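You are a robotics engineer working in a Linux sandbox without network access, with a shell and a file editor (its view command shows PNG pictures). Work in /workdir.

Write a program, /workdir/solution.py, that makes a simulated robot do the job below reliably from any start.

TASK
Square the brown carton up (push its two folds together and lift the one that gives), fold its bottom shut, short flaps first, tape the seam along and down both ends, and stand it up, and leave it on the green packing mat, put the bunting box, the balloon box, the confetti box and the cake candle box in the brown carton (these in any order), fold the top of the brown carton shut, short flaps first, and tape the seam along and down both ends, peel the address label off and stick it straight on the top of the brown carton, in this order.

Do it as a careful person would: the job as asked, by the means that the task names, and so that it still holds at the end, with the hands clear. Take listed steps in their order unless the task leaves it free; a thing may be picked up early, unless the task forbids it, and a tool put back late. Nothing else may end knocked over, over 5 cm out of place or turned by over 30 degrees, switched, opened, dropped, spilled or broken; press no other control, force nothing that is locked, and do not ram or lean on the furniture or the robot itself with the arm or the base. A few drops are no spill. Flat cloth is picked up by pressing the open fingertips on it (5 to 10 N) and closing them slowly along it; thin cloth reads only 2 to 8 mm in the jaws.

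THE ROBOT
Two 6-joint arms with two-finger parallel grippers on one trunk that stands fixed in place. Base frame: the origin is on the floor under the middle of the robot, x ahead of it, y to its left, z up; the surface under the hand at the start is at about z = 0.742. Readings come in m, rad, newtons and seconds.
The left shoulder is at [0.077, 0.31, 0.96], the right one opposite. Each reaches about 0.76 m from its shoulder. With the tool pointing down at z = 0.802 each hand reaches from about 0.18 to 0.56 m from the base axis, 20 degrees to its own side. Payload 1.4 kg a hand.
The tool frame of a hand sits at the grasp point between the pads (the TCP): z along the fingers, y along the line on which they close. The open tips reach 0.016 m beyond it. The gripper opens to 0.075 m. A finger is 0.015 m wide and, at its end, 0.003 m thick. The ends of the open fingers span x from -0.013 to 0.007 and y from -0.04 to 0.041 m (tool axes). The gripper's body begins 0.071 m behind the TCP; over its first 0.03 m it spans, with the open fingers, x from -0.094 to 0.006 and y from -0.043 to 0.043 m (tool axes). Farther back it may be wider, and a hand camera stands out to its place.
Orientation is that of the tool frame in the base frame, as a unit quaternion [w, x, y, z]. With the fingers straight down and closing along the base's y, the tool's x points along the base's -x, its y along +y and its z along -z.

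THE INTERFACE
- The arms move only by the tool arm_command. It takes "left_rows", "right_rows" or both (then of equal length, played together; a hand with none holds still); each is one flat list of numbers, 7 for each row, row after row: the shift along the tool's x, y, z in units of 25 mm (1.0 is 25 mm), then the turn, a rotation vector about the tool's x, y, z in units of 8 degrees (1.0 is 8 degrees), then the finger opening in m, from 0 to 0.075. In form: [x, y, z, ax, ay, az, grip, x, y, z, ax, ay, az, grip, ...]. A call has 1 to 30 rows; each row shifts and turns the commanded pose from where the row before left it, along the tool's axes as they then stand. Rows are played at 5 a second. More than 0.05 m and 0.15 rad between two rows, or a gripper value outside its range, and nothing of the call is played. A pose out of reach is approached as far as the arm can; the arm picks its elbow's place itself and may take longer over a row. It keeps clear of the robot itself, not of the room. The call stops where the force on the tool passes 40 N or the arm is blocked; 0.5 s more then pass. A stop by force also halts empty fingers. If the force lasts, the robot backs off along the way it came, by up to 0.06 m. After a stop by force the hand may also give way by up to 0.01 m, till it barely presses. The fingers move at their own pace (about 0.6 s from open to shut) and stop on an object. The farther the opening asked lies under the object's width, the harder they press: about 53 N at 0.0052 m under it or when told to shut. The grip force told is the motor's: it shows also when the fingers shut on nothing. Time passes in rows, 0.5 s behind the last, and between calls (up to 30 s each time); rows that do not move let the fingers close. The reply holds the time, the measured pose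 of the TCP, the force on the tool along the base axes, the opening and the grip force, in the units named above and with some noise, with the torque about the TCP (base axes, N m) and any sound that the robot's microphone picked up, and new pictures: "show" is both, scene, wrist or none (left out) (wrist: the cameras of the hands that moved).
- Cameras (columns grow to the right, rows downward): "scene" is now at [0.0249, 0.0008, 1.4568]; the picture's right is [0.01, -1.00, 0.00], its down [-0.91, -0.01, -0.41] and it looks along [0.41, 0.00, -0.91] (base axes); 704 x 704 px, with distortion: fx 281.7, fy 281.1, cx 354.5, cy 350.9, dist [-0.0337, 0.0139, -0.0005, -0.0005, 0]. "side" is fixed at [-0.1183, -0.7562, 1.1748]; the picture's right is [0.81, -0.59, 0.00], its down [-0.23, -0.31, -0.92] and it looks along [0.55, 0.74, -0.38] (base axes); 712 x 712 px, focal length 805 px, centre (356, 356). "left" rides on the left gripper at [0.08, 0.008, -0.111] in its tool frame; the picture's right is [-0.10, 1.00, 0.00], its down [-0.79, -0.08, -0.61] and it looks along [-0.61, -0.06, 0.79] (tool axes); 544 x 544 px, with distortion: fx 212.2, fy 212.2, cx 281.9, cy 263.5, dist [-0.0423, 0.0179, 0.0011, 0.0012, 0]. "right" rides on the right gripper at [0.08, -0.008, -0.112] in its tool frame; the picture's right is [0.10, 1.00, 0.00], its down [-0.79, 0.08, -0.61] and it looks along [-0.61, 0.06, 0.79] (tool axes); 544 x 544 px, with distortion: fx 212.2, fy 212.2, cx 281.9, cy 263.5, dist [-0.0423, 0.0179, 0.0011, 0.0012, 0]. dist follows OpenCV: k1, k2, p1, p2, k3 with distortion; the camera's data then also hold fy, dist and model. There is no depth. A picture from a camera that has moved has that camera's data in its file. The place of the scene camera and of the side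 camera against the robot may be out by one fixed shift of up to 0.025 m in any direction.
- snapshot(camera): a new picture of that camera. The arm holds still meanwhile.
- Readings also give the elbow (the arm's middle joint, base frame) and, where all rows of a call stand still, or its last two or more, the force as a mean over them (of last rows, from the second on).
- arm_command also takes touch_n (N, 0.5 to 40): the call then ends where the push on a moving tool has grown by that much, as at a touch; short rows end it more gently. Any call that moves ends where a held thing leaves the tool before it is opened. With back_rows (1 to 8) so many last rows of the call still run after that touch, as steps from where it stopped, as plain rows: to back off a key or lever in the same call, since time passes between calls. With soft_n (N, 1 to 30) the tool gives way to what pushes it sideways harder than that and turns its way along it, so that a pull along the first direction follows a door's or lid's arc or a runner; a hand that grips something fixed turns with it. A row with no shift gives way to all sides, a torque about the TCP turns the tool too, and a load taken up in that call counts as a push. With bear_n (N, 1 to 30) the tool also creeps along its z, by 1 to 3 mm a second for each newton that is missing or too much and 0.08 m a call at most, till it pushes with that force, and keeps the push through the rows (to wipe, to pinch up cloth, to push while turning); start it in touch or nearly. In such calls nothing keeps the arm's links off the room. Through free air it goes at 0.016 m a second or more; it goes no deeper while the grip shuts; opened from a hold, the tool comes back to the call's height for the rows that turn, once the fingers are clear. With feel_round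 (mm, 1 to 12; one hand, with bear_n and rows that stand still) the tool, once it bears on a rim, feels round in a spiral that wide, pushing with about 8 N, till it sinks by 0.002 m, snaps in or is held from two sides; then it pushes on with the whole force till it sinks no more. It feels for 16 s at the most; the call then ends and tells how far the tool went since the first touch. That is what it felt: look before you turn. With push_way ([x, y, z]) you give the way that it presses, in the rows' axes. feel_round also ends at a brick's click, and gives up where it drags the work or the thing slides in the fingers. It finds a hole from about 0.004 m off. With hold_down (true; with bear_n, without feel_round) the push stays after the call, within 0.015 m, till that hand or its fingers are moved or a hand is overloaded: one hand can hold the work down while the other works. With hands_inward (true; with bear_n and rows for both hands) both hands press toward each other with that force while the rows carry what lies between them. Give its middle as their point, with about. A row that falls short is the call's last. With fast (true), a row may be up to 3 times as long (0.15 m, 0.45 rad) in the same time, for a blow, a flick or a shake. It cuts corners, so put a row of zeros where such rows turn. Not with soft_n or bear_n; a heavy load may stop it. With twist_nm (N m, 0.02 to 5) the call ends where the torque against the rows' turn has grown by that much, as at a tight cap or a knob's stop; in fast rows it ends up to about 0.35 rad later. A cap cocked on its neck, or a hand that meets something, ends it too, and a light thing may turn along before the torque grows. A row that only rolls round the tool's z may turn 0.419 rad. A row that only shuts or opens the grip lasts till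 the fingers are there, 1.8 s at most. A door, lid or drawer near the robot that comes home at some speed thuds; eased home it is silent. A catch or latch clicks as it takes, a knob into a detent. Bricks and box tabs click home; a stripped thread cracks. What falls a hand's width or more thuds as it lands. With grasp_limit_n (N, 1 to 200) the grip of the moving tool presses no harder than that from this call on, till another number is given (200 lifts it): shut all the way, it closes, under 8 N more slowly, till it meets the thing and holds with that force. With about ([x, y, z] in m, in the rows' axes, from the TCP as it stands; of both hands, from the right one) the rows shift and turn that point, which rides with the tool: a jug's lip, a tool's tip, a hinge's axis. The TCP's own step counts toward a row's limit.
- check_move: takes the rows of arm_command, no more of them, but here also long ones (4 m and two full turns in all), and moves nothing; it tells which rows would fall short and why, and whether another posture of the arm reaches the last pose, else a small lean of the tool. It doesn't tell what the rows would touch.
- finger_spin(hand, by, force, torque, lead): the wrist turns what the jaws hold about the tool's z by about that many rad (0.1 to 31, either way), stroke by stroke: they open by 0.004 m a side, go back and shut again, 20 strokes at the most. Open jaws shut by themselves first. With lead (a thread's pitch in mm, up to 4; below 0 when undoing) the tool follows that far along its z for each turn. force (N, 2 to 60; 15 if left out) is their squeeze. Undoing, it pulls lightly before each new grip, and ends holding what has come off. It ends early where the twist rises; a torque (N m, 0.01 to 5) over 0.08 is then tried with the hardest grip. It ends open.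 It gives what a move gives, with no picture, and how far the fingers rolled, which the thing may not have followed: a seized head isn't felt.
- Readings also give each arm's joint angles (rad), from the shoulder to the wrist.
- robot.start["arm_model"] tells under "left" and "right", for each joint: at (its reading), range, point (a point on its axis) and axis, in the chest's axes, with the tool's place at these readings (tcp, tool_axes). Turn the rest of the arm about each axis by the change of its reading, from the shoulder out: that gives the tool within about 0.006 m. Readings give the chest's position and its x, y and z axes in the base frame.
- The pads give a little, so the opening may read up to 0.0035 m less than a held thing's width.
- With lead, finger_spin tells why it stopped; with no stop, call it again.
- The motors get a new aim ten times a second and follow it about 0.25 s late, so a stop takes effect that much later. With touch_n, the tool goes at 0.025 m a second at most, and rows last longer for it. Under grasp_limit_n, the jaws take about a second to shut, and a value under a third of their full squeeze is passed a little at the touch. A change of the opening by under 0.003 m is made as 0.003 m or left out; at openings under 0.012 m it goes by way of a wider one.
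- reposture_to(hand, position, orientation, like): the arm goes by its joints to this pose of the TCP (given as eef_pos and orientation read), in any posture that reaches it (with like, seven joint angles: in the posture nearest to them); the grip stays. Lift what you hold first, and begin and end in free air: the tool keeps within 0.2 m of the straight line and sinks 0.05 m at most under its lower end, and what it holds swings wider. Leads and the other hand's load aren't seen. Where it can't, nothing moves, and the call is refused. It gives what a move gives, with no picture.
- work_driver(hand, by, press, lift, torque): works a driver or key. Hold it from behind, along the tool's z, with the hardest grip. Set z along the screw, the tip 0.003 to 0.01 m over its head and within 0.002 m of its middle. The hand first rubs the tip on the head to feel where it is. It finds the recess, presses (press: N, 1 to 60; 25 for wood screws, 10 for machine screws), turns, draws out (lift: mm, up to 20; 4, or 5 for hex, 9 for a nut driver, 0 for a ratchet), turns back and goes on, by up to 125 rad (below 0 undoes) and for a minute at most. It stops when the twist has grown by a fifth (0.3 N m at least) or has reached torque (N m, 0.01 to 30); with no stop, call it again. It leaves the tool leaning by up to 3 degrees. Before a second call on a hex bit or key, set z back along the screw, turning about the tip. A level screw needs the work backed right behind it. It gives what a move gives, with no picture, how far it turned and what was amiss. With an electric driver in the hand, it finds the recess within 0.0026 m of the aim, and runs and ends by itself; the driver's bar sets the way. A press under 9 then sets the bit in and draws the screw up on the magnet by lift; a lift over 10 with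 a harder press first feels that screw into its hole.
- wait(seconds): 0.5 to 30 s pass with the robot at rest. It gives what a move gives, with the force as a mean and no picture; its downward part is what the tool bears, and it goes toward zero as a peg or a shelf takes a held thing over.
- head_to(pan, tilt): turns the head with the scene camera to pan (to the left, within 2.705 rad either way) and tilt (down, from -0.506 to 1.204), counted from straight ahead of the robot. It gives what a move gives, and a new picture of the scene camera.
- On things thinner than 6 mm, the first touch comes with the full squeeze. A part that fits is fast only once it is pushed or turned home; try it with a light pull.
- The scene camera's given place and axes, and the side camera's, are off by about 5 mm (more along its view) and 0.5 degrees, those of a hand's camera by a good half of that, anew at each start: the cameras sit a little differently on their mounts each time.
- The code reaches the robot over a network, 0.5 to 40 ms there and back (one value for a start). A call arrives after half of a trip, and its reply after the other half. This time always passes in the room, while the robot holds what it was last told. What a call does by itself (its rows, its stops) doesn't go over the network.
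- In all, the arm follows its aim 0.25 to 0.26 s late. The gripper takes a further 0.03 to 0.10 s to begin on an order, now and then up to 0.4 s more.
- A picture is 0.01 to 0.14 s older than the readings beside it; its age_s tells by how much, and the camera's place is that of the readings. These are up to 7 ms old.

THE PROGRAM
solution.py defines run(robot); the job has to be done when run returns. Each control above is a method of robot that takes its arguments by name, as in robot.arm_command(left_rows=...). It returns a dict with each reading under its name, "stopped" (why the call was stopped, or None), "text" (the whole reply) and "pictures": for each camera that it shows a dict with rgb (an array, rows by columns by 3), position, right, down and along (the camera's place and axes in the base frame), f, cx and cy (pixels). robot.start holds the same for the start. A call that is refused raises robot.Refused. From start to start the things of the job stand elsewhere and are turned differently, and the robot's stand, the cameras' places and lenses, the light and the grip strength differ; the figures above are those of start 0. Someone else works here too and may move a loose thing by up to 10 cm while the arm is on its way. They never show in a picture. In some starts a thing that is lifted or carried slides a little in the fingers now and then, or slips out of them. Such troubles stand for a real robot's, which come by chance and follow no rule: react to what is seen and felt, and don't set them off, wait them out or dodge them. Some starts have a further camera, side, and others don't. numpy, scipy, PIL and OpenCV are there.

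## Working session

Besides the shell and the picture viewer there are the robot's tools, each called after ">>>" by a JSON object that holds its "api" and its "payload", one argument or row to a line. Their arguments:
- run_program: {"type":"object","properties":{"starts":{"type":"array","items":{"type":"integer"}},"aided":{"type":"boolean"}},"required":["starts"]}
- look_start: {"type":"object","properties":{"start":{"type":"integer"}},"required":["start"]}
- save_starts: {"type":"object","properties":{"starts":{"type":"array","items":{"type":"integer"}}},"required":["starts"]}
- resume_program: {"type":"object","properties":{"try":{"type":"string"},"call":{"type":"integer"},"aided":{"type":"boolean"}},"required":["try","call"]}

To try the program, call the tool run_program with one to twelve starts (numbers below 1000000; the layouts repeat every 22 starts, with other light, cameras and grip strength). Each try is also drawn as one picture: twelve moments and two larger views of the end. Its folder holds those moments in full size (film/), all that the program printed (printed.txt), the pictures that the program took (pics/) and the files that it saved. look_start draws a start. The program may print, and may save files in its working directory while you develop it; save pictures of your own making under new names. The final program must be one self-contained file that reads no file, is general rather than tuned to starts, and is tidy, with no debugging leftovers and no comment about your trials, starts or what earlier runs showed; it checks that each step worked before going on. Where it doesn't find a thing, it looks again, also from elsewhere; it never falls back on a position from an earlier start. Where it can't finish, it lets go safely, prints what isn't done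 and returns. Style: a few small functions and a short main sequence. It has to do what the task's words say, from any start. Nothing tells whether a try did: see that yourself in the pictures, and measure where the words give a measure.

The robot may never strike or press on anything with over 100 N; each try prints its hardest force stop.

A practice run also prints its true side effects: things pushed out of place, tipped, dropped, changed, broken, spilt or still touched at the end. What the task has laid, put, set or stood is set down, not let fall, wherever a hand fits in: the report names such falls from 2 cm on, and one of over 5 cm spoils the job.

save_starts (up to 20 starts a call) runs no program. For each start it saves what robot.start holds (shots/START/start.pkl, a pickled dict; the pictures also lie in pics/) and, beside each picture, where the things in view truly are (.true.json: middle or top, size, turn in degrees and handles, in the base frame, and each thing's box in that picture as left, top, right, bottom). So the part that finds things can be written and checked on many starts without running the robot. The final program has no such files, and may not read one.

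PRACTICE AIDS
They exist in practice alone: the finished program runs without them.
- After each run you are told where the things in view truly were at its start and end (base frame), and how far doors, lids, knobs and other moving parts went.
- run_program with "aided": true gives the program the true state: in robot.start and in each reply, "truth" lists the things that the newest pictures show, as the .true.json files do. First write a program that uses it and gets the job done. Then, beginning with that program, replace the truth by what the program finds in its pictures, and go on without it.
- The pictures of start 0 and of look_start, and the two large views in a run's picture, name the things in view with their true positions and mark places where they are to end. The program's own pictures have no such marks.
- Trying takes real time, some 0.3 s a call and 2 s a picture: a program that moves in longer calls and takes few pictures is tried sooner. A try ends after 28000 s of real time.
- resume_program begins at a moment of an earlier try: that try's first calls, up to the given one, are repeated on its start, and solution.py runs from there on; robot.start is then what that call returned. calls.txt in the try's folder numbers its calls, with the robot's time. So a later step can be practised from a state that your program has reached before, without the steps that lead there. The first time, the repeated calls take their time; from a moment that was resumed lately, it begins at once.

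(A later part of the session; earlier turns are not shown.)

```bash
cd /workdir; cat src/a_geom.py src/b_cam.py src/c_move.py
```

```text
import contextlib
import copy
import heapq
import re
from itertools import chain as joined, product

import cv2
import numpy as np
from scipy.optimize import least_squares
from scipy.spatial.transform import Rotation

DEG = np.pi / 180
SIDE = {"left": 1, "right": -1}
OPEN, TIP = 0.075, 0.016


class Failed(Exception):
    """A step that cannot be finished."""


# ---------------------------------------------------------------- geometry

def V(*a):
    return np.array(a, float)


X, Y, Z = np.eye(3)
DOWN = np.diag([-1.0, 1.0, -1.0])


def unit(v):
    return np.asarray(v, float) / np.linalg.norm(v)


def cross(a, b):
    if a.ndim > 1 or b.ndim > 1:
        return np.cross(a, b)
    return V(a[1] * b[2] - a[2] * b[1], a[2] * b[0] - a[0] * b[2], a[0] * b[1] - a[1] * b[0])


def rot(v):
    return cv2.Rodrigues(np.asarray(v, float))[0]


def rotvec(R):
    return Rotation.from_matrix(R).as_rotvec()


def wrap(a, period=2 * np.pi):
    return (a + period / 2) % period - period / 2


def frame(z, x):
    """The tool axes with the fingers along z and the camera's side toward x."""
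    z = unit(z)
    x = unit(x - z * (x @ z))
    return np.column_stack([x, cross(z, x), z])


def between(a, b, t):
    return a[0] + (b[0] - a[0]) * t, a[1] @ rot(rotvec(a[1].T @ b[1]) * t)


# ---------------------------------------------------------------- arm kinematics

LOW = V(-2.583, -1.536, 0.035, -1.536, 0.035, -2.059)
HIGH = V(2.583, 2.059, 3.054, 1.536, 3.107, 2.059)
UPPER, FORE, REACH = 0.264, np.hypot(0.245, 0.06), 0.511
GIVE = 1 / V(340, 380, 300, 13.8, 14.2, 10.8)
FLEX = V(0.001, 0.001, 0.001, 0.011, 0.007, 0.007)
CAMERA = V(0.08, 0, -0.111)


def shoulder(side):
    return V(0.06, 0.3 * SIDE[side], 0.96)


def joints_for(side, p, R):
    """The six joint angles for a tool pose, and the room left to the nearest limit."""
    w = p - 0.1662 * R[:, 2] - 0.044 * R[:, 0] - shoulder(side)
    yaw = np.arctan2(w[1], w[0])
    A = rot(-yaw * Z) @ R
    swing, pitch = np.arcsin(np.clip(A[1, 2], -1, 1)), np.arctan2(-A[2, 2], A[0, 2])
    B = rot(-swing * Z) @ rot(-pitch * Y) @ A
    r, z = np.hypot(w[0], w[1]) - 0.02 - 0.074 * np.cos(pitch), w[2] + 0.074 * np.sin(pitch)
    spare = REACH - np.hypot(r, z)
    r, z, d = V(r, z, np.hypot(r, z)) * min(1, REACH / np.hypot(r, z))
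    lift = np.arctan2(r, z) - np.arccos(np.clip((UPPER**2 + d * d - FORE**2) / (2 * UPPER * d), -1, 1))
    fore = np.arctan2(UPPER * np.cos(lift) - z, r - UPPER * np.sin(lift)) + np.arctan2(0.06, 0.245)
    q = V(yaw, lift, fore - lift + np.pi / 2, pitch - fore, swing + np.pi / 2, np.arctan2(B[2, 1], B[1, 1]))
    return q, min((q - LOW).min(), (HIGH - q).min(), spare * 8)


def chain(side, q):
    """The tool's pose for six joint angles, with a point on each joint's axis and the axes."""
    links = [(Z, 0, 0.02 * X), (Y, 0, UPPER * Z), (Y, np.pi / 2, V(0.245, 0, 0.06)),
             (Y, 0, 0.074 * X), (Z, np.pi / 2, 0 * X), (X, 0, 0 * X)]
    p, R, points, axes = shoulder(side), np.eye(3), [], []
    for angle, (axis, zero, link) in zip(q, links):
        points.append(p)
        axes.append(R @ axis)
        R = R @ rot(axis * (angle - zero))
        p = p + R @ link
    R = R @ rot(Y * np.pi / 2)
    return p + R @ V(0.044, 0, 0.1662), R, np.array(points), np.array(axes)


def error_terms(side, p, R):
    """How joint offsets, sag, the arm's seat and the camera's seat each shift and turn the tool."""
    _, _, P, A = chain(side, joints_for(side, p, R)[0])
    J = np.vstack([cross(A, p - P).T, A.T])
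    masses = [((P[1] + P[2]) / 2, 1.0, 1), ((P[2] + P[3]) / 2, 0.9, 2), (P[4], 0.5, 3), (P[4] + R[:, 2] * 0.06, 0.8, 5)]
    load = [sum(cross(c - P[i], -9.8 * m * Z) @ A[i] for c, m, k in masses if k >= i) for i in range(6)]
    seat, lens = np.eye(6), np.kron(np.eye(2), R)
    seat[:3, 3:] = cross(np.eye(3), p - P[0]).T
    lens[:3, 3:] = cross(R.T, -R @ CAMERA).T
    return np.hstack([J, (J * load)[:, 1:5], seat, lens])


ERROR_MEAN = np.r_[np.zeros(6), 0.001, 0.0, 0.011, 0.007, np.zeros(12)]
ERROR_SPREAD = np.r_[0.015, 0.015, 0.02, 0.03, 0.03, 0.03, 0.001, 0.001, 0.004, 0.006,
                     0.012, 0.012, 0.004, 0.01, 0.01, 0.012, [0.002] * 3, [0.005] * 3]


# ---------------------------------------------------------------- the room that an arm takes

FINGER = np.array([(0, 0.002, 0.013, 0.004), (-0.004, 0.003, 0, 0.007), (0, 0.005, -0.02, 0.007), (-0.025, 0.005, -0.02, 0.007),
                   (-0.002, 0.008, -0.04, 0.009), (-0.045, 0.008, -0.04, 0.009), (-0.002, 0.015, -0.057, 0.009),
                   (-0.045, 0.015, -0.057, 0.009), (-0.087, 0.015, -0.057, 0.009)])
PALM = np.array([(x, y, -0.074, 0.013) for x in (-0.005, -0.045, -0.085) for y in (-0.031, 0, 0.031)]
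                + [(-0.044, 0, z, 0.031) for z in (-0.1, -0.13, -0.165)]
                + [(0.015, 0, -0.122, 0.008), (0.045, 0, -0.122, 0.008), (0.087, 0, -0.12, 0.019)])


def balls(side, pose, opening=0.0):
    """Balls (x, y, z, radius) that fill the hand and the arm; the first two are the fingertips."""
    p, R = pose
    fingers = np.stack([(FINGER + [0, opening / 2, 0, 0]) * [1, s, 1, 1] for s in (1, -1)], 1).reshape(-1, 4)
    hand = np.vstack([fingers, PALM])
    _, _, P, A = chain(side, joints_for(side, p, R)[0])
    arm = [(*(P[4] + A[4] * 0.06), 0.04), (*(P[4] + (P[3] - P[4]) * 0.6), 0.036), (*P[3], 0.045), (*P[2], 0.05)]
    bend = P[2] + cross(unit(P[3] - P[2]), A[2]) * 0.06
    arm += [(*(bend + (P[3] - bend) * t), 0.036) for t in (0.1, 0.3, 0.5, 0.7, 0.85)]
    return np.vstack([np.column_stack([p + hand[:, :3] @ R.T, hand[:, 3]]), arm])


CORNERS = np.array(list(product((-1.0, 1.0), repeat=3)))


class Block:
    """A box in the room: its middle, its axes and its half sizes."""

    def __init__(self, p, R, half):
        self.p, self.R, self.half = np.asarray(p, float), R, np.asarray(half, float)

    def points(self, shares):
        return self.p + (shares * self.half) @ self.R.T

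    def clearance(self, balls):
        d = abs((balls[:, :3] - self.p) @ self.R) - self.half
        return (np.linalg.norm(np.maximum(d, 0), axis=1) + np.minimum(d.max(1), 0) - balls[:, 3]).min()


PLINTH = Block(V(0.04, 0, 0.816), np.eye(3), V(0.12, 0.45, 0.05))
TABLE = Block(V(0.6, 0, 0.64), np.eye(3), V(0.5, 1, 0.1))


# ---------------------------------------------------------------- cameras

class Camera:
    """One picture, its colours balanced on the table, with the place it was taken from."""

    def __init__(self, shot):
        self.rgb = shot["rgb"]
        self.p = np.array(shot["position"], float)
        self.R = Rotation.from_matrix(np.column_stack([shot["right"], shot["down"], shot["along"]])).as_matrix()
        self.f, self.c = V(shot["f"], shot.get("fy", shot["f"])), V(shot["cx"], shot["cy"])
        self.k = np.array(shot.get("dist", [0] * 5), float)
        some = self.rgb[::4, ::4].reshape(-1, 3).astype(np.float32)
        grey = some[(np.ptp(some, axis=1) < 0.45 * some.mean(1)) & (some.max(1) < 252)]
        white = np.median(grey[grey.min(1) >= np.percentile(grey.min(1), 85)], 0)
        self.image = self.rgb.astype(np.float32) / white

    def pixel(self, P):
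        Q = (np.asarray(P, float) - self.p) @ self.R
        depth = np.maximum(Q[..., 2], 1e-3)
        x, y = np.clip(Q[..., 0] / depth, -3, 3), np.clip(Q[..., 1] / depth, -3, 3)
        k, r = self.k, x * x + y * y
        g = 1 + r * (k[0] + r * (k[1] + r * k[4]))
        return np.stack([x * g + 2 * k[2] * x * y + k[3] * (r + 2 * x * x),
                         y * g + k[2] * (r + 2 * y * y) + 2 * k[3] * x * y], -1) * self.f + self.c

    def ray(self, uv):
        uv = np.asarray(uv, float)
        K = np.array([[self.f[0], 0, self.c[0]], [0, self.f[1], self.c[1]], [0, 0, 1]])
        xy = cv2.undistortPoints(uv.reshape(-1, 1, 2), K, self.k).reshape(uv.shape)
        return np.concatenate([xy, np.ones(xy.shape[:-1] + (1,))], -1) @ self.R.T

    def on_level(self, uv, z):
        d = self.ray(uv)
        return self.p + d * ((z - self.p[2]) / d[..., 2:])

    def moved(self, x, pivot):
        cam, R = copy.copy(self), rot(x[3:6])
        cam.R, cam.p = R @ self.R, pivot + R @ (self.p - pivot) + x[:3]
        return cam


def sample(image, uv):
    """The image's values at these pixels; nan outside it."""
    flat = uv.reshape(len(uv), -1, 2).astype(np.float32)
    out = cv2.remap(image, flat[..., 0], flat[..., 1], cv2.INTER_LINEAR, borderValue=(np.nan,) * 4)
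    return out.reshape(uv.shape[:-1] + image.shape[2:])


# ---------------------------------------------------------------- the mat as a measuring grid

MAT, MAT_TOP, TABLE_TOP = V(0.16, 0.22), 0.742, 0.74


def mat_green(image):
    r, g, b = np.moveaxis(cv2.blur(image, (3, 3)), -1, 0)
    return (g > 1.2 * r) & (g > 0.98 * b) & (b > 0.92 * r) & (g > 0.14) & (g < 0.75)


def mat_marks(step=0.0125):
    """Points on the mat's printed lines and on its rim, their normals, and which are on the rim."""
    xs, ys = np.arange(-0.1375, 0.14, step), np.arange(-0.1875, 0.19, step)
    marks = [(x, y, 0, 1, 0) for y in np.arange(-4, 5) * 0.05 for x in xs if abs(x % 0.05 - 0.025) > 0.006]
    marks += [(x, y, 1, 0, 0) for x in np.arange(-2.5, 3) * 0.05 for y in ys if abs(wrap(y, 0.05)) > 0.006]
    for s in (1, -1):
        marks += [(x, s * MAT[1], 0, s, 1) for x in np.arange(-0.15, 0.151, step)]
        marks += [(s * MAT[0], y, s, 0, 1) for y in np.arange(-0.2125, 0.213, step)]
    m = np.array(marks)
    return m[:, :2] @ [X, Y], m[:, 2:4] @ [X, Y], m[:, 4] > 0


def rough_mat_fit(cam, mat, pivot, green, spread):
    """The shift and turn of the camera that bring green inside the mat's rim and white outside it."""
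    white = cv2.erode((cam.image.min(2) > 0.7).astype(np.uint8), np.ones((7, 7)))

    def rays(mask):
        d = cam.ray(np.argwhere(mask[::5, ::5] > 0)[:, ::-1] * 5.0) if mask[::5, ::5].any() else np.zeros((0, 3))
        d = d[d[:, 2] < -0.3]
        P = cam.p + d * ((mat[2] - cam.p[2]) / d[:, 2:]) - mat
        return d[(abs(P[:, :2]) < MAT + 0.08).all(1)]

    inside, outside = rays(cv2.erode(green, np.ones((3, 3)))), rays(white)
    d, sign = np.vstack([inside, outside]), np.r_[np.ones(len(inside)), -np.ones(len(outside))]

    def misfit(x):
        p, e = cam.moved(x, pivot).p, d @ rot(x[3:]).T
        P = p + e * ((mat[2] - p[2]) / e[:, 2:]) - mat
        return np.r_[np.maximum(0, sign * (abs(P[:, :2]) - MAT).max(1) + 0.003) / 0.008, 2 * x / spread]

    return least_squares(misfit, np.zeros(6), loss="cauchy", x_scale=spread, max_nfev=25).x


def fit_to_mat(cam, mat, pivot, spread, rough=False):
    """The shift and turn about pivot that put the camera where the mat's lines say, with its covariance."""
    marks, normals, rim = mat_marks()
    green, light = mat_green(cam.image).astype(np.float32), np.ascontiguousarray(cam.image[..., 0])
    x = rough_mat_fit(cam, mat, pivot, green, spread) if rough else np.zeros(6)
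    for reach in (0.018, 0.012, 0.007, 0.005):
        now, t, k = cam.moved(x, pivot), np.arange(-reach - 0.006, reach + 0.00601, 0.0005), 12
        uv = now.pixel(mat + marks[:, None] + normals[:, None] * t[:, None])
        lum, on = cv2.blur(sample(light, uv), (3, 1)), sample(green, uv) > 0.5
        before, after = lum[:, :-2 * k], lum[:, 2 * k:]
        line = (lum[:, k:-k] - np.maximum(before, after)) * (on[:, :-2 * k] & on[:, 2 * k:])
        edge = (lum[:, k + 2:2 - k] - lum[:, k - 2:-k - 2]) * (on[:, :-2 * k] & (after > 0.6)) * 1.5
        score = cv2.blur(np.nan_to_num(np.where(rim[:, None], edge, line)), (3, 1))
        best = score.argmax(1)
        i = np.flatnonzero((score.max(1) > 0.06) & (best > 0) & (best < score.shape[1] - 1)
                           & ((mat + marks - now.p) @ now.R[:, 2] > 0.04))
        if len(i) < 30:
            return None
        a, b, c = (score[i, best[i] + n] for n in (-1, 0, 1))
        found = t[best[i] + k] + 0.00025 * (a - c) / np.minimum(a - 2 * b + c, -1e-6)
        d = (mat + marks[i] + normals[i] * found[:, None] - now.p) @ now.R
        weight = np.minimum(np.linalg.norm(uv[i, -1] - uv[i, 0], axis=1) / np.ptp(t), 1200) / (100 * reach)

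        def misfit(x):
            there = cam.moved(x, pivot)
            e = d @ there.R.T
            P = there.p + e * ((mat[2] - there.p[2]) / e[:, 2:]) - mat
            return np.r_[((P - marks[i]) * normals[i]).sum(1) * weight, x / spread]

        fit = least_squares(misfit, x, loss="cauchy", x_scale=spread)
        x = fit.x
    return (x, np.linalg.inv(fit.jac.T @ fit.jac)) if np.median(abs(fit.fun[:-6])) < 0.8 else None


# ---------------------------------------------------------------- moving

class Hand:
    """One arm: its last commanded pose, and what is known of how its readings differ from the truth."""

    def __init__(self, side, reply):
        self.side, self.s = side, SIDE[side]
        self.read(reply)
        self.aim, self.grip, self.trim, self.astray = self.reading, OPEN, np.zeros(3), False
        self.hold()
        self.error, self.doubt = ERROR_MEAN.copy(), np.diag(ERROR_SPREAD**2)

    def hold(self, load=np.zeros((0, 4)), weight=0.0, centre=0 * Z, source=None):
        """Note what the hand holds: balls that fill it, its weight and its centre of gravity (tool axes), and where it took it."""
        self.load, self.weight, self.centre, self.source = load, weight, centre, source

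    def read(self, reply):
        w, x, y, z = reply[self.side + "_orientation"]
        self.reading = np.array(reply[self.side + "_eef_pos"]), Rotation.from_quat([x, y, z, w]).as_matrix()
        self.force = np.array(reply.get(self.side + "_mean force", reply[self.side + "_contact_force"]))
        self.torque, self.opening = np.array(reply[self.side + "_wrist_torque"]), reply[self.side + "_opening"]
        self.squeeze = reply[self.side + "_finger_force"]

    def offset(self, pose, terms=16):
        return error_terms(self.side, *pose)[:, :terms] @ self.error[:terms]

    def to_true(self, pose):
        e = self.offset(pose)
        return pose[0] + e[:3], rot(e[3:]) @ pose[1]

    def to_reading(self, pose):
        guess = pose
        for _ in range(2):
            e = self.offset(guess)
            guess = pose[0] - e[:3], rot(-e[3:]) @ pose[1]
        return guess

    def learn(self, H, seen, noise):
        gain = self.doubt @ H.T @ np.linalg.inv(H @ self.doubt @ H.T + noise)
        self.error = self.error + gain @ (seen - H @ self.error)
        self.doubt = self.doubt - gain @ H @ self.doubt

    def room(self, pose):
        return joints_for(self.side, *self.to_reading(pose))[1]

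    def body(self, pose):
        """Balls that fill the arm, the hand and what it holds."""
        held = np.column_stack([pose[0] + self.load[:, :3] @ pose[1].T, self.load[:, 3]])
        return np.vstack([balls(self.side, pose[:2], pose[2] if len(pose) > 2 else self.grip), held])

    @property
    def pose(self):
        return self.to_true(self.reading)

    def command(self, pose):
        """What to aim at so that the hand comes to this pose while it exerts the pose's force there."""
        p, R = self.to_reading(pose[:2])
        wrench = self.weight * np.r_[Z, cross(R @ self.centre, Z)]
        if len(pose) > 3:
            wrench += np.r_[pose[3], cross(R[:, 2] * TIP, pose[3])] if len(pose[3]) == 3 else pose[3]
        if wrench.any():
            q = joints_for(self.side, p, R)[0]
            _, _, P, A = chain(self.side, q)
            p, R = chain(self.side, q + (GIVE + FLEX) * (cross(A, p - P) @ wrench[:3] + A @ wrench[3:]))[:2]
        return p + self.trim, R


class Rig:
    """The robot, with absolute moves in the frame in which the head camera sees the mat."""

    def __init__(self, robot):
        self.robot, self.reply = robot, robot.start
        self.left, self.right = self.hands = [Hand(side, robot.start) for side in SIDE]
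        self.mat = self.head_error = self.drawings = self.carton = self.gun_home = None
        self.things, self.stowed, self.heard, self.strips = {}, {}, set(), {BOTTOM: 0, TOP: 0}
        self.troubled, self.peels, self.whole_strip = 0, 0, False

    def call(self, name, **args):
        try:
            self.reply = getattr(self.robot, name)(**args)
        except self.robot.Refused as refusal:
            raise Failed(f"the robot refused a call ({refusal})") from refusal
        self.heard.update(re.findall(r"\w+", " ".join(re.findall(r"heard:(.*)", self.reply.get("text", "")))))
        for hand in self.hands:
            if hand.side + "_eef_pos" in self.reply:
                hand.read(self.reply)
        return self.reply

    def play(self, tracks, **options):
        """Play one (pose as read, opening) a row for each hand."""
        length = max(len(track) for track in tracks.values())
        tracks = {hand: track + track[-1:] * (length - len(track)) for hand, track in tracks.items()}
        for first in range(0, length, 30):
            parts, args = {hand: track[first:first + 30] for hand, track in tracks.items()}, {}
            for hand, part in parts.items():
                (p, R), rows = hand.aim, []
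                for (p1, R1), grip in part:
                    rows += [*(R.T @ (p1 - p) / 0.025), *(rotvec(R.T @ R1) / (8 * DEG)), grip]
                    p, R = p1, R1
                args[hand.side + "_rows"] = [float(v) for v in rows]
            reply = self.call("arm_command", **args, **options)
            short = re.search(r"row (\d+):.*short by ([\d.]+) m and ([\d.]+) rad", reply["text"])
            for hand, part in parts.items():
                poses, hand.grip = [hand.aim] + [pose for pose, _ in part], part[-1][1]
                hand.aim, hand.astray = poses[-1], hand.astray or bool(short)
                if short:
                    a, b = poses[int(short[1]) - 1:][:2]
                    missed = (float(short[2]) + 0.14 * float(short[3])) * (f"{hand.side} hand out of reach" in reply["text"])
                    hand.aim = between(a, b, max(0.0, 1 - missed / (gap(a, b) + 1e-9)))
            if reply["stopped"]:
                for hand in self.hands:
                    hand.aim, hand.astray = hand.reading, True
                raise Failed("a move was stopped")
            if short and max(gap(hand.aim, track[-1][0]) for hand, track in tracks.items()) > 0.015:
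                raise Failed("a move fell short")

    def move(self, paths, speed=0.2, turn=0.7, rest=0, **options):
        """Lead each hand through its waypoints (position, axes[, opening]), in step with the other."""
        legs = max(len(path) for path in paths.values())
        tracks = {hand: [] for hand in paths}
        last = {hand: (hand.aim, hand.grip) for hand in paths}
        for leg in range(legs):
            ends = {hand: (hand.command(path[leg]), path[leg][2] if len(path[leg]) > 2 else last[hand][1])
                    if leg < len(path) else last[hand] for hand, path in paths.items()}
            rows = max(rows_needed(last[hand][0], ends[hand][0], speed, turn) for hand in paths)
            for hand in paths:
                tracks[hand] += [(within_reach(hand.side, between(last[hand][0], ends[hand][0], (n + 1) / rows)), ends[hand][1])
                                 for n in range(rows)]
            last = ends
        self.play({hand: track + track[-1:] * rest for hand, track in tracks.items()}, **options)

    def swing(self, goals, **options):
        """Bring each hand to its pose by turning all joints evenly."""
        tracks = {}
        for hand, goal in goals.items():
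            if hand.room(goal[:2]) < 0:
                raise Failed(f"a pose of the {hand.side} hand is out of reach")
            hand.trim = np.zeros(3)
            grip = goal[2] if len(goal) > 2 else hand.grip
            tracks[hand] = [(pose, grip) for pose in sweep(hand.side, hand.aim, hand.command(goal))]
        self.play(tracks, **options)

    def travel(self, hand, goal, blocks=()):
        """Bring a hand to a pose, round the things, these blocks and the other hand."""
        other = self.other(hand)
        vias = route(hand, goal, [*self.things.values(), *blocks], other.body(other.pose))
        hand.trim = np.zeros(3)
        aims = [hand.aim] + [hand.command(pose) for pose in [*vias, goal]]
        self.play({hand: [(pose, goal[2]) for a, b in zip(aims, aims[1:]) for pose in sweep(hand.side, a, b)]})

    def reset(self, hand, pose):
        """Send a hand to a pose by its joints, so that its aim is known again after a stop."""
        hand.trim = np.zeros(3)
        p, R = hand.command(pose)
        self.call("reposture_to", hand=hand.side, position=p.tolist(), orientation=np.roll(Rotation.from_matrix(R).as_quat(), 1).tolist())
        hand.aim, hand.astray = (p, R), False

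    def other(self, hand):
        return self.right if hand is self.left else self.left

    def settle(self, poses, within=0.001, speed=0.1):
        """Go to poses in free air, and take out what the soft joints leave of the way."""
        for _ in range(4):
            self.move({hand: [pose] for hand, pose in poses.items()}, speed=speed, rest=1)
            misses = {hand: pose[0] - hand.pose[0] for hand, pose in poses.items()}
            if max(np.linalg.norm(miss) for miss in misses.values()) < within:
                break
            for hand, miss in misses.items():
                hand.trim = np.clip(hand.trim + 0.9 * miss, -0.04, 0.04)

    def grip(self, hand, opening, **options):
        self.play({hand: [(hand.aim, opening)] * 2}, **options)
        return hand.opening

    def look(self, hand):
        """A picture of the hand's camera, placed by the mat where that shows; the arm's errors are learnt from it."""
        raw, pivot = Camera(self.call("snapshot", camera=hand.side)["pictures"][hand.side]), hand.reading[0]
        H = error_terms(hand.side, *hand.reading)
        slack = np.r_[[0.0008] * 3, [0.3 * DEG] * 3]
        spread = np.sqrt(np.diag(H @ hand.doubt @ H.T) + slack**2)
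        known = H @ hand.error
        cam = raw.moved(known, pivot)
        fit = fit_to_mat(cam, self.mat, pivot + known[:3], 3 * spread, rough=spread[3:].max() > DEG)
        if fit is None or (abs(fit[0]) > 5 * spread).any():
            return cam
        hand.learn(H, known + fit[0], fit[1] + np.diag(slack**2))
        return cam.moved(fit[0], pivot + known[:3])


def gap(a, b):
    return np.linalg.norm(a[0] - b[0]) + 0.1 * np.linalg.norm(a[1] - b[1])


def within_reach(side, pose):
    """The pose itself, or one close to it where it lies just beyond the arm's limits."""
    q, room = joints_for(side, *pose)
    nearest = pose if room >= 0 else chain(side, np.clip(q, LOW, HIGH))[:2]
    if gap(nearest, pose) > 0.025:
        raise Failed(f"a move of the {side} hand is out of reach")
    room < 0 and say('   projected %.4f' % gap(nearest, pose))  # DEV
    return nearest


def sweep(side, a, b, pace=1.0):
    """Poses from a to b with all joints turning evenly, each within one row's reach of the last."""
    q0, q1 = joints_for(side, *a)[0], joints_for(side, *b)[0]
    poses = [chain(side, q0 + (q1 - q0) * t)[:2] for t in np.linspace(0, 1, 9)]
    rows = int(np.ceil(8 / pace * max(max(np.linalg.norm(b[0] - a[0]) / 0.042, np.linalg.norm(rotvec(a[1].T @ b[1])) / 0.135)
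                                      for a, b in zip(poses, poses[1:])) + 1e-6))
    return [chain(side, q0 + (q1 - q0) * (n + 1) / rows)[:2] for n in range(rows)]


def rows_needed(a, b, speed, turn):
    return int(max(1, np.ceil(np.linalg.norm(b[0] - a[0]) / (0.2 * speed) - 0.02),
                   np.ceil(np.linalg.norm(rotvec(a[1].T @ b[1])) / (0.2 * turn) - 0.02)))


def parked(hand):
    return V(0.2, 0.5 * hand.s, 0.99), rot(hand.s * 0.5 * Z) @ DOWN


def calibrate(rig):
    """Show each hand's camera the mat from several postures."""
    views = [(-0.07, 0.17, 0.17, -10, 25, 0), (-0.09, 0.10, 0.14, -75, 25, 20), (-0.12, 0.03, 0.13, -20, 5, -25),
             (-0.11, 0.14, 0.14, 50, 25, 25), (-0.02, 0.20, 0.15, -70, 20, -25), (-0.08, 0.12, 0.2, -30, 40, 0)]
    for hand in rig.hands:
        for x, y, z, yaw, pitch, roll in views:
            R = rot(hand.s * yaw * DEG * Z) @ rot(-pitch * DEG * Y) @ rot(hand.s * roll * DEG * X) @ DOWN
            p = rig.mat + V(x, hand.s * y, z)
            while hand.room((p, R)) < 0.1 and p[0] > 0.25:
                p = p - 0.02 * X
            if hand.room((p, R)) > 0.05:
                rig.swing({hand: (p, R)})
                rig.look(hand)
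        rig.swing({hand: parked(hand)})
    common = np.mean([hand.error[10:12] for hand in rig.hands], 0)
    rig.mat[:2] -= common
    for hand in rig.hands:
        hand.error[10:12] -= common
```

```bash
cd /workdir; cat src/d_plan.py src/e_carton.py src/g_handle.py
```

```text
# ---------------------------------------------------------------- choosing poses

def level(yaw):
    return V(np.cos(yaw), np.sin(yaw), 0)


def bearing(d):
    return np.arctan2(d[1], d[0])


def lean(yaw, pitch, camera=0):
    """Tool axes: fingers toward yaw and pitch below level; the camera under them (0), left (90) or right (-90)."""
    z, left = level(yaw * DEG) * np.cos(pitch * DEG) - Z * np.sin(pitch * DEG), level((yaw + 90) * DEG)
    return frame(z, cross(left, z) * np.cos(camera * DEG) + left * np.sin(camera * DEG))


def tips(p, R, opening=0.0):
    """The pose that has the middle of the fingertips at p."""
    return p - R[:, 2] * TIP, R, opening


def low_tip(p, R, opening):
    """The pose that has the lower finger's tip at p."""
    return tips(p + R[:, 1] * np.sign(R[2, 1]) * (opening / 2 + 0.0015), R, opening)


def apart(a, b):
    return (np.linalg.norm(a[:, None, :3] - b[None, :, :3], axis=2) - a[:, None, 3] - b[None, :, 3]).min()


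def room_at(hand, pose, blocks, other=None):
    """The room that a pose leaves to the joints' limits and to the things around (m, roughly); about -1 where the robot won't aim."""
    room = joints_for(hand.side, *pose[:2])[1]
    if room < 0.03:
        return room - 1
    body = hand.body(pose)
    own = min(0.15 * room, PLINTH.clearance(body), 1.0 if other is None else apart(body, other))
    if own < 0.035 or len(pose) > 3:
        aim = hand.command(pose)
        aimed = balls(hand.side, aim)
        spare = min(0.15 * joints_for(hand.side, *aim)[1], PLINTH.clearance(aimed))
        if spare < 0.001:
            return spare - 1
        own = min(own, spare + 0.005, 1.0 if other is None else apart(aimed, other) + 0.005)
    return min(own, TABLE.clearance(body[10:]) + 0.004, *[block.clearance(body) for block in blocks])


def margin(hand, path, blocks=(), other=None, floor=-1.0):
    least = 1.0
    for n, pose in enumerate(path):
        least = min(least, room_at(hand, pose, blocks, None if other is None else other[min(n, len(other) - 1)]))
        if least < floor:
            break
    return least


def overhead(hand, x=0.36, y=0.42):
    return V(x, y * hand.s, 1.2), lean(-20 * hand.s, 25), 0.0


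def route(hand, goal, blocks, other):
    """The poses by which to swing to the goal so that the way is short and keeps clear."""
    nodes, grip = [hand.pose, goal[:2]], goal[2]
    for p, R in nodes[:2]:
        back, out = -0.05 * R[:, 2], 0.08 * hand.s * Y
        nodes += [(p + step, R) for step in (0.05 * Z, 0.12 * Z, 0.2 * Z, back, back + 0.08 * Z, out + 0.08 * Z, out + 0.16 * Z)]
    nodes += [parked(hand), (V(0.33, 0.3 * hand.s, 1.06), lean(0, 55)), (V(0.3, 0.45 * hand.s, 0.98), lean(0, 55)),
              overhead(hand)[:2], overhead(hand, 0.44, 0.08)[:2]]
    nodes = nodes[:2] + [node for node in nodes[2:] if hand.room(node) > 0.05]
    ends = min(room_at(hand, (*nodes[0], hand.grip), blocks, other), room_at(hand, goal, blocks, other), 0.003)
    queue, done = [(0.0, 0, (0,), True)], set()
    while queue:
        cost, last, way, checked = heapq.heappop(queue)
        if last in done:
            continue
        if not checked:
            rooms = np.array([room_at(hand, (*pose, grip), blocks, other) for pose in sweep(hand.side, nodes[way[-2]], nodes[last], 0.6)])
            if rooms.min() > ends - 0.006:
                heapq.heappush(queue, (cost + (np.maximum(0, 0.03 - rooms) ** 2).sum() * 4000, last, way, True))
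        elif last == 1:
            return [nodes[n] for n in way[1:-1]]
        else:
            done.add(last)
            for n in set(range(len(nodes))) - done:
                heapq.heappush(queue, (cost + 0.3 + 5 * gap(nodes[last], nodes[n]), n, way + (n,), False))
    raise Failed(f"the {hand.side} hand finds no free way")


def choose(hand, options, blocks=(), other=None, enough=0.025):
    """The first of these paths that leaves enough room, or else the one that leaves most."""
    best, most = None, -np.inf
    for path in options:
        room = margin(hand, path, blocks, other, most)
        if room > most:
            best, most = path, room
        if most >= enough:
            break
    best and most<0.004 and say('   choose', hand.side, '%.3f' % most, best[0][1][:, 2], best[0][1][:, 0], why(hand,best,blocks,other) if most<0.015 else '')  # DEV
    if most < -0.01:
        raise Failed(f"there is no room for the {hand.side} hand")
    return best


def bodies(hand, path):
    return [hand.body(pose) for pose in path]


def leanings(hand, p, pitches=(60, 50, 70, 40), turns=(0, 20, -20, 40, -40)):
    """Easy tool axes for touching the point p from above."""
    ahead = bearing(p - shoulder(hand.side)) / DEG
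    return [lean(ahead - hand.s * turn, pitch) for turn in turns for pitch in pitches]


def raised(pose, height):
    return (pose[0] + height * Z, *pose[1:])


def pushing(pose, force):
    return (*pose[:3], force)


def backed(pose, distance, opening=None):
    return pose[0] - pose[1][:, 2] * distance, pose[1], pose[2] if opening is None else opening


def choose_hand(rig, ways, blocks, hands, enough=0.025):
    """The hand, and the path of those that ways offers for it, that leave most room."""
    offers = []
    for hand in hands:
        with contextlib.suppress(Failed):
            path = choose(hand, ways(hand), blocks, enough=enough)
            offers.append((min(margin(hand, path, blocks), enough) - 0.01 * gap(hand.pose, path[0]), hand, path))
    if not offers:
        raise Failed("neither hand has room")
    return max(offers, key=lambda offer: offer[0])[1:]


def park(rig, hand, carton):
    if gap(hand.pose, parked(hand)) > 0.03:
        try:
            rig.travel(hand, (*parked(hand), hand.grip), carton.blocks())
        except Failed:
            hand.astray = True
    if hand.astray:
        rig.reset(hand, parked(hand))


def set_down(rig, hand, pose, blocks):
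    """Bring what the hand holds down to this pose, let go of it and rise."""
    rig.travel(hand, (*raised(pose, 0.06)[:2], 0.0), blocks)
    rig.settle({hand: raised(pose, 0.06)[:2]}, within=0.002)
    rig.move({hand: [raised(pose, 0.006)[:2]]}, speed=0.07)
    hand.hold()
    rig.move({hand: [pose[:2]]}, speed=0.04, rest=1)
    rig.grip(hand, pose[2])
    rig.move({hand: [raised(pose, 0.06)]}, speed=0.1)


def retreat(rig, hand, opening, blocks):
    """Stop pressing, and go back or up till the hand is clear of these blocks."""
    pose, hand.trim = (*hand.pose, opening), np.zeros(3)
    rig.move({hand: [pose]}, speed=0.05, rest=2)
    for _ in range(3):
        pose = max(backed(pose, 0.05), raised(pose, 0.06), raised(backed(pose, 0.03), 0.03), key=lambda pose: room_at(hand, pose, blocks))
        rig.move({hand: [pose]}, speed=0.06)
        if min(block.clearance(hand.body(pose)) for block in blocks) > 0.02:
            break


def withdraw(rig, carton):
    """Get both hands out of whatever went wrong: what one still holds goes back to where it lay."""
    carton = carton.sprung()
    for hand in sorted(rig.hands, key=lambda hand: hand.source is not None):
        holding = hand.source is not None and hand.opening > 0.012 and hand.squeeze > 4
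        if not holding:
            hand.hold()
        with contextlib.suppress(Failed):
            if gap(hand.pose, parked(hand)) > 0.03:
                retreat(rig, hand, 0.0 if holding else min(OPEN, hand.opening + 0.015), carton.blocks())
        with contextlib.suppress(Failed):
            if holding:
                set_down(rig, hand, hand.source, carton.blocks())
    for hand in rig.hands:
        with contextlib.suppress(Failed):
            park(rig, hand, carton)


# ---------------------------------------------------------------- the carton

LONG, WIDE, TALL, BOARD, FLAP = 0.21, 0.15, 0.101, 0.0035, 0.076
WALLS = ("front", "right", "back", "left")
BOTTOM, TOP = -1, 1
LYING = np.column_stack([-Y, X, Z])


class Carton:
    """The carton: the middle of its front wall's inside, its axes (along, bottom to top, front to back) and its folds."""

    def __init__(self, p, R, skew=2 * DEG, flaps=None):
        self.p, self.R, self.skew = np.asarray(p, float), R, skew
        self.flaps = flaps or {(wall, end): 0.0 for wall in WALLS for end in (BOTTOM, TOP)}

    def but(self, **changes):
        other = copy.copy(self)
        other.flaps = dict(self.flaps)
        vars(other).update(changes)
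        return other

    def spot(self, u, v, w):
        return self.p + self.R @ V(u, v, w)

    @property
    def middle(self):
        return self.spot(WIDE / 2 * np.cos(self.skew), 0, WIDE / 2 * np.sin(self.skew))

    @property
    def top(self):
        return self.middle + (TALL + BOARD) / 2 * Z

    def placed(self, middle, R):
        return self.but(p=middle - R @ self.R.T @ (self.middle - self.p), R=R)

    def wall(self, name):
        """The wall as a block: its x runs round the carton, its z points inward."""
        side, k = WIDE * V(np.cos(self.skew), 0, np.sin(self.skew)), WALLS.index(name)
        corners = [-X * LONG / 2, X * LONG / 2, X * LONG / 2 + side, -X * LONG / 2 + side]
        a, b = corners[k], corners[(k + 1) % 4]
        along = unit(b - a)
        inward = cross(along, Y)
        return Block(self.spot(*((a + b) / 2 - inward * BOARD / 2)), self.R @ np.column_stack([along, Y, inward]),
                     V(np.linalg.norm(b - a) / 2, TALL / 2 - BOARD * (k % 2), BOARD / 2))

    def facing(self, way):
        return min(WALLS, key=lambda name: self.wall(name).R[:, 2] @ way)

    @property
    def seam(self):
        """The way along the carton that leads to the robot's left."""
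        return self.R[:, 0] * np.sign(self.R[1, 0])

    @property
    def near(self):
        return self.facing(cross(Z, self.seam))

    @property
    def far(self):
        return self.facing(cross(self.seam, Z))

    def folded(self, name, angle):
        return self.but(flaps={**self.flaps, (name, self.upper): angle})

    def shut(self, end):
        return min(self.flaps[wall, end] for wall in WALLS) > 78 * DEG

    def sprung(self):
        """The carton as it stands if the long flaps that were shut on top of it spring up."""
        if abs(self.R[2, 1]) < 0.5 or not self.shut(self.upper):
            return self
        return self.folded(self.near, 45 * DEG).folded(self.far, 45 * DEG)

    @property
    def rigid(self):
        """Whether shut flaps at one end keep it square."""
        return self.shut(BOTTOM) or self.shut(TOP)

    def like(self, other, within, turn=6 * DEG):
        return np.linalg.norm((self.p - other.p)[:2]) < within and np.linalg.norm(rotvec(self.R @ other.R.T)) < turn

    @property
    def upper(self):
        return TOP if self.R[2, 1] > 0 else BOTTOM

    def on_flap(self, name, end, angle=None):
        """The middle of the flap's crease, the way to its free edge, and the way that it folds."""
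        wall, angle = self.wall(name), self.flaps[name, end] if angle is None else angle
        out, inward = wall.R[:, 1] * end, wall.R[:, 2]
        return (wall.p + out * wall.half[1], out * np.cos(angle) + inward * np.sin(angle),
                inward * np.cos(angle) - out * np.sin(angle))

    def flap(self, name, end):
        crease, out, inward = self.on_flap(name, end)
        return Block(crease + out * FLAP / 2, np.column_stack([cross(out, inward), out, inward]),
                     V(self.wall(name).half[0] - 0.003, FLAP / 2, BOARD / 2))

    def blocks(self):
        return [self.wall(name) for name in WALLS] + [self.flap(*key) for key in self.flaps]


# ---------------------------------------------------------------- handling the carton by a flap

def turning(carton, goal, angle, height):
    """The steps by which the carton is lifted, turned by angle about its length and set down like goal."""
    rest = rotvec(goal.R @ (rot(carton.seam * angle) @ carton.R).T)
    last = min(height, goal.middle[2] + 0.025)
    return [carton, *[carton.placed(V(*(carton.middle + (goal.middle - carton.middle) * t)[:2], np.interp(t, (0.7, 1), (height, last))),
                                    rot(rest * t) @ rot(carton.seam * angle * t) @ carton.R)
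                      for t in np.linspace(0, 1, int(abs(angle) / 0.39) + 4)], goal]


def take_flap(rig, steps, name, end, hands, grips, dip=0.0):
    """Pinch a long flap so that the hand can go through the steps; grips offers where along it, how far out and how slanting.

    With dip, the hand comes turned ahead by that much about the crease."""
    first, flaps = steps[0], [step.flap(name, end) for step in steps]
    crease, out, inward = first.on_flap(name, end)

    def ways(hand):
        for (along, radius, swing), side in product(grips(hand), (1, -1)):
            z = -out * np.cos(swing * DEG) - hand.s * first.seam * np.sin(swing * DEG)
            p, R = crease + out * radius + first.seam * along, frame(z, cross(inward, z) * side)
            poses = [(flap.p + flap.R @ flaps[0].R.T @ (p - flaps[0].p), flap.R @ flaps[0].R.T @ R, 0.0) for flap in flaps]
            poses[0], opening = (p, rot(cross(inward, out) * dip) @ R, 0.0), min(0.03 + 0.04 * dip, OPEN)
            yield [backed(poses[0], 0.05, opening), backed(poses[0], 0, opening), *poses, backed(poses[-1], 0.045, 0.03)]

    hand, path = choose_hand(rig, ways, list(rig.things.values()), hands)
    park(rig, rig.other(hand), first)
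    rig.travel(hand, path[0], first.blocks())
    confirm(rig, first)
    rig.move({hand: path[1:2]}, speed=0.1)
    if not 0.001 < rig.grip(hand, 0.0, grasp_limit_n=35) < 0.0055:
        raise Failed("the fingers missed the flap")
    return hand, path[2:]


def lead(rig, hand, path):
    """Go through the path with the pinched flap, and let go."""
    rig.move({hand: path[:-1]}, speed=0.08, turn=0.4, rest=1)
    rig.grip(hand, 0.03)
    rig.move({hand: path[-1:]}, speed=0.1)


def take_near_flap(rig, steps, hands):
    """Pinch the near flap from above, or from its end where it leans in."""
    carton = steps[0]
    ends = (70, 85) if carton.flaps[carton.near, carton.upper] > 12 * DEG else ()
    return take_flap(rig, steps, carton.near, carton.upper, hands,
                     lambda hand: [(hand.s * 0.05, 0.058, swing) for swing in (45, 35, 55)]
                     + [(hand.s * (LONG / 2 - 0.02), 0.056, swing) for swing in ends])


def slide(rig, carton, goal):
    """Draw the standing carton to goal by its near flap."""
    lead(rig, *take_near_flap(rig, turning(carton, goal, 0, carton.middle[2] + 0.003), rig.hands))
    return goal


def hold_down(rig, carton, spots, poses):
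    """Press the left fingertips on the shut carton, at one of these spots from its top's middle, clear of the right hand in these poses.

    Returns the path by which to let go."""
    presses = [tips(carton.top + spot + 0.003 * Z, lean(yaw, pitch)) for spot, pitch, yaw in product(spots, (45, 55, 35), (-30, -15, -45))]
    above, press, firmly = choose(rig.left, [[raised(press, 0.04), press, pushing(press, -18 * Z)] for press in presses], (),
                                  [np.vstack(bodies(rig.right, poses))])
    rig.travel(rig.left, above, carton.blocks())
    rig.move({rig.left: [press, firmly]}, speed=0.06, rest=1)
    return [press, above]
```

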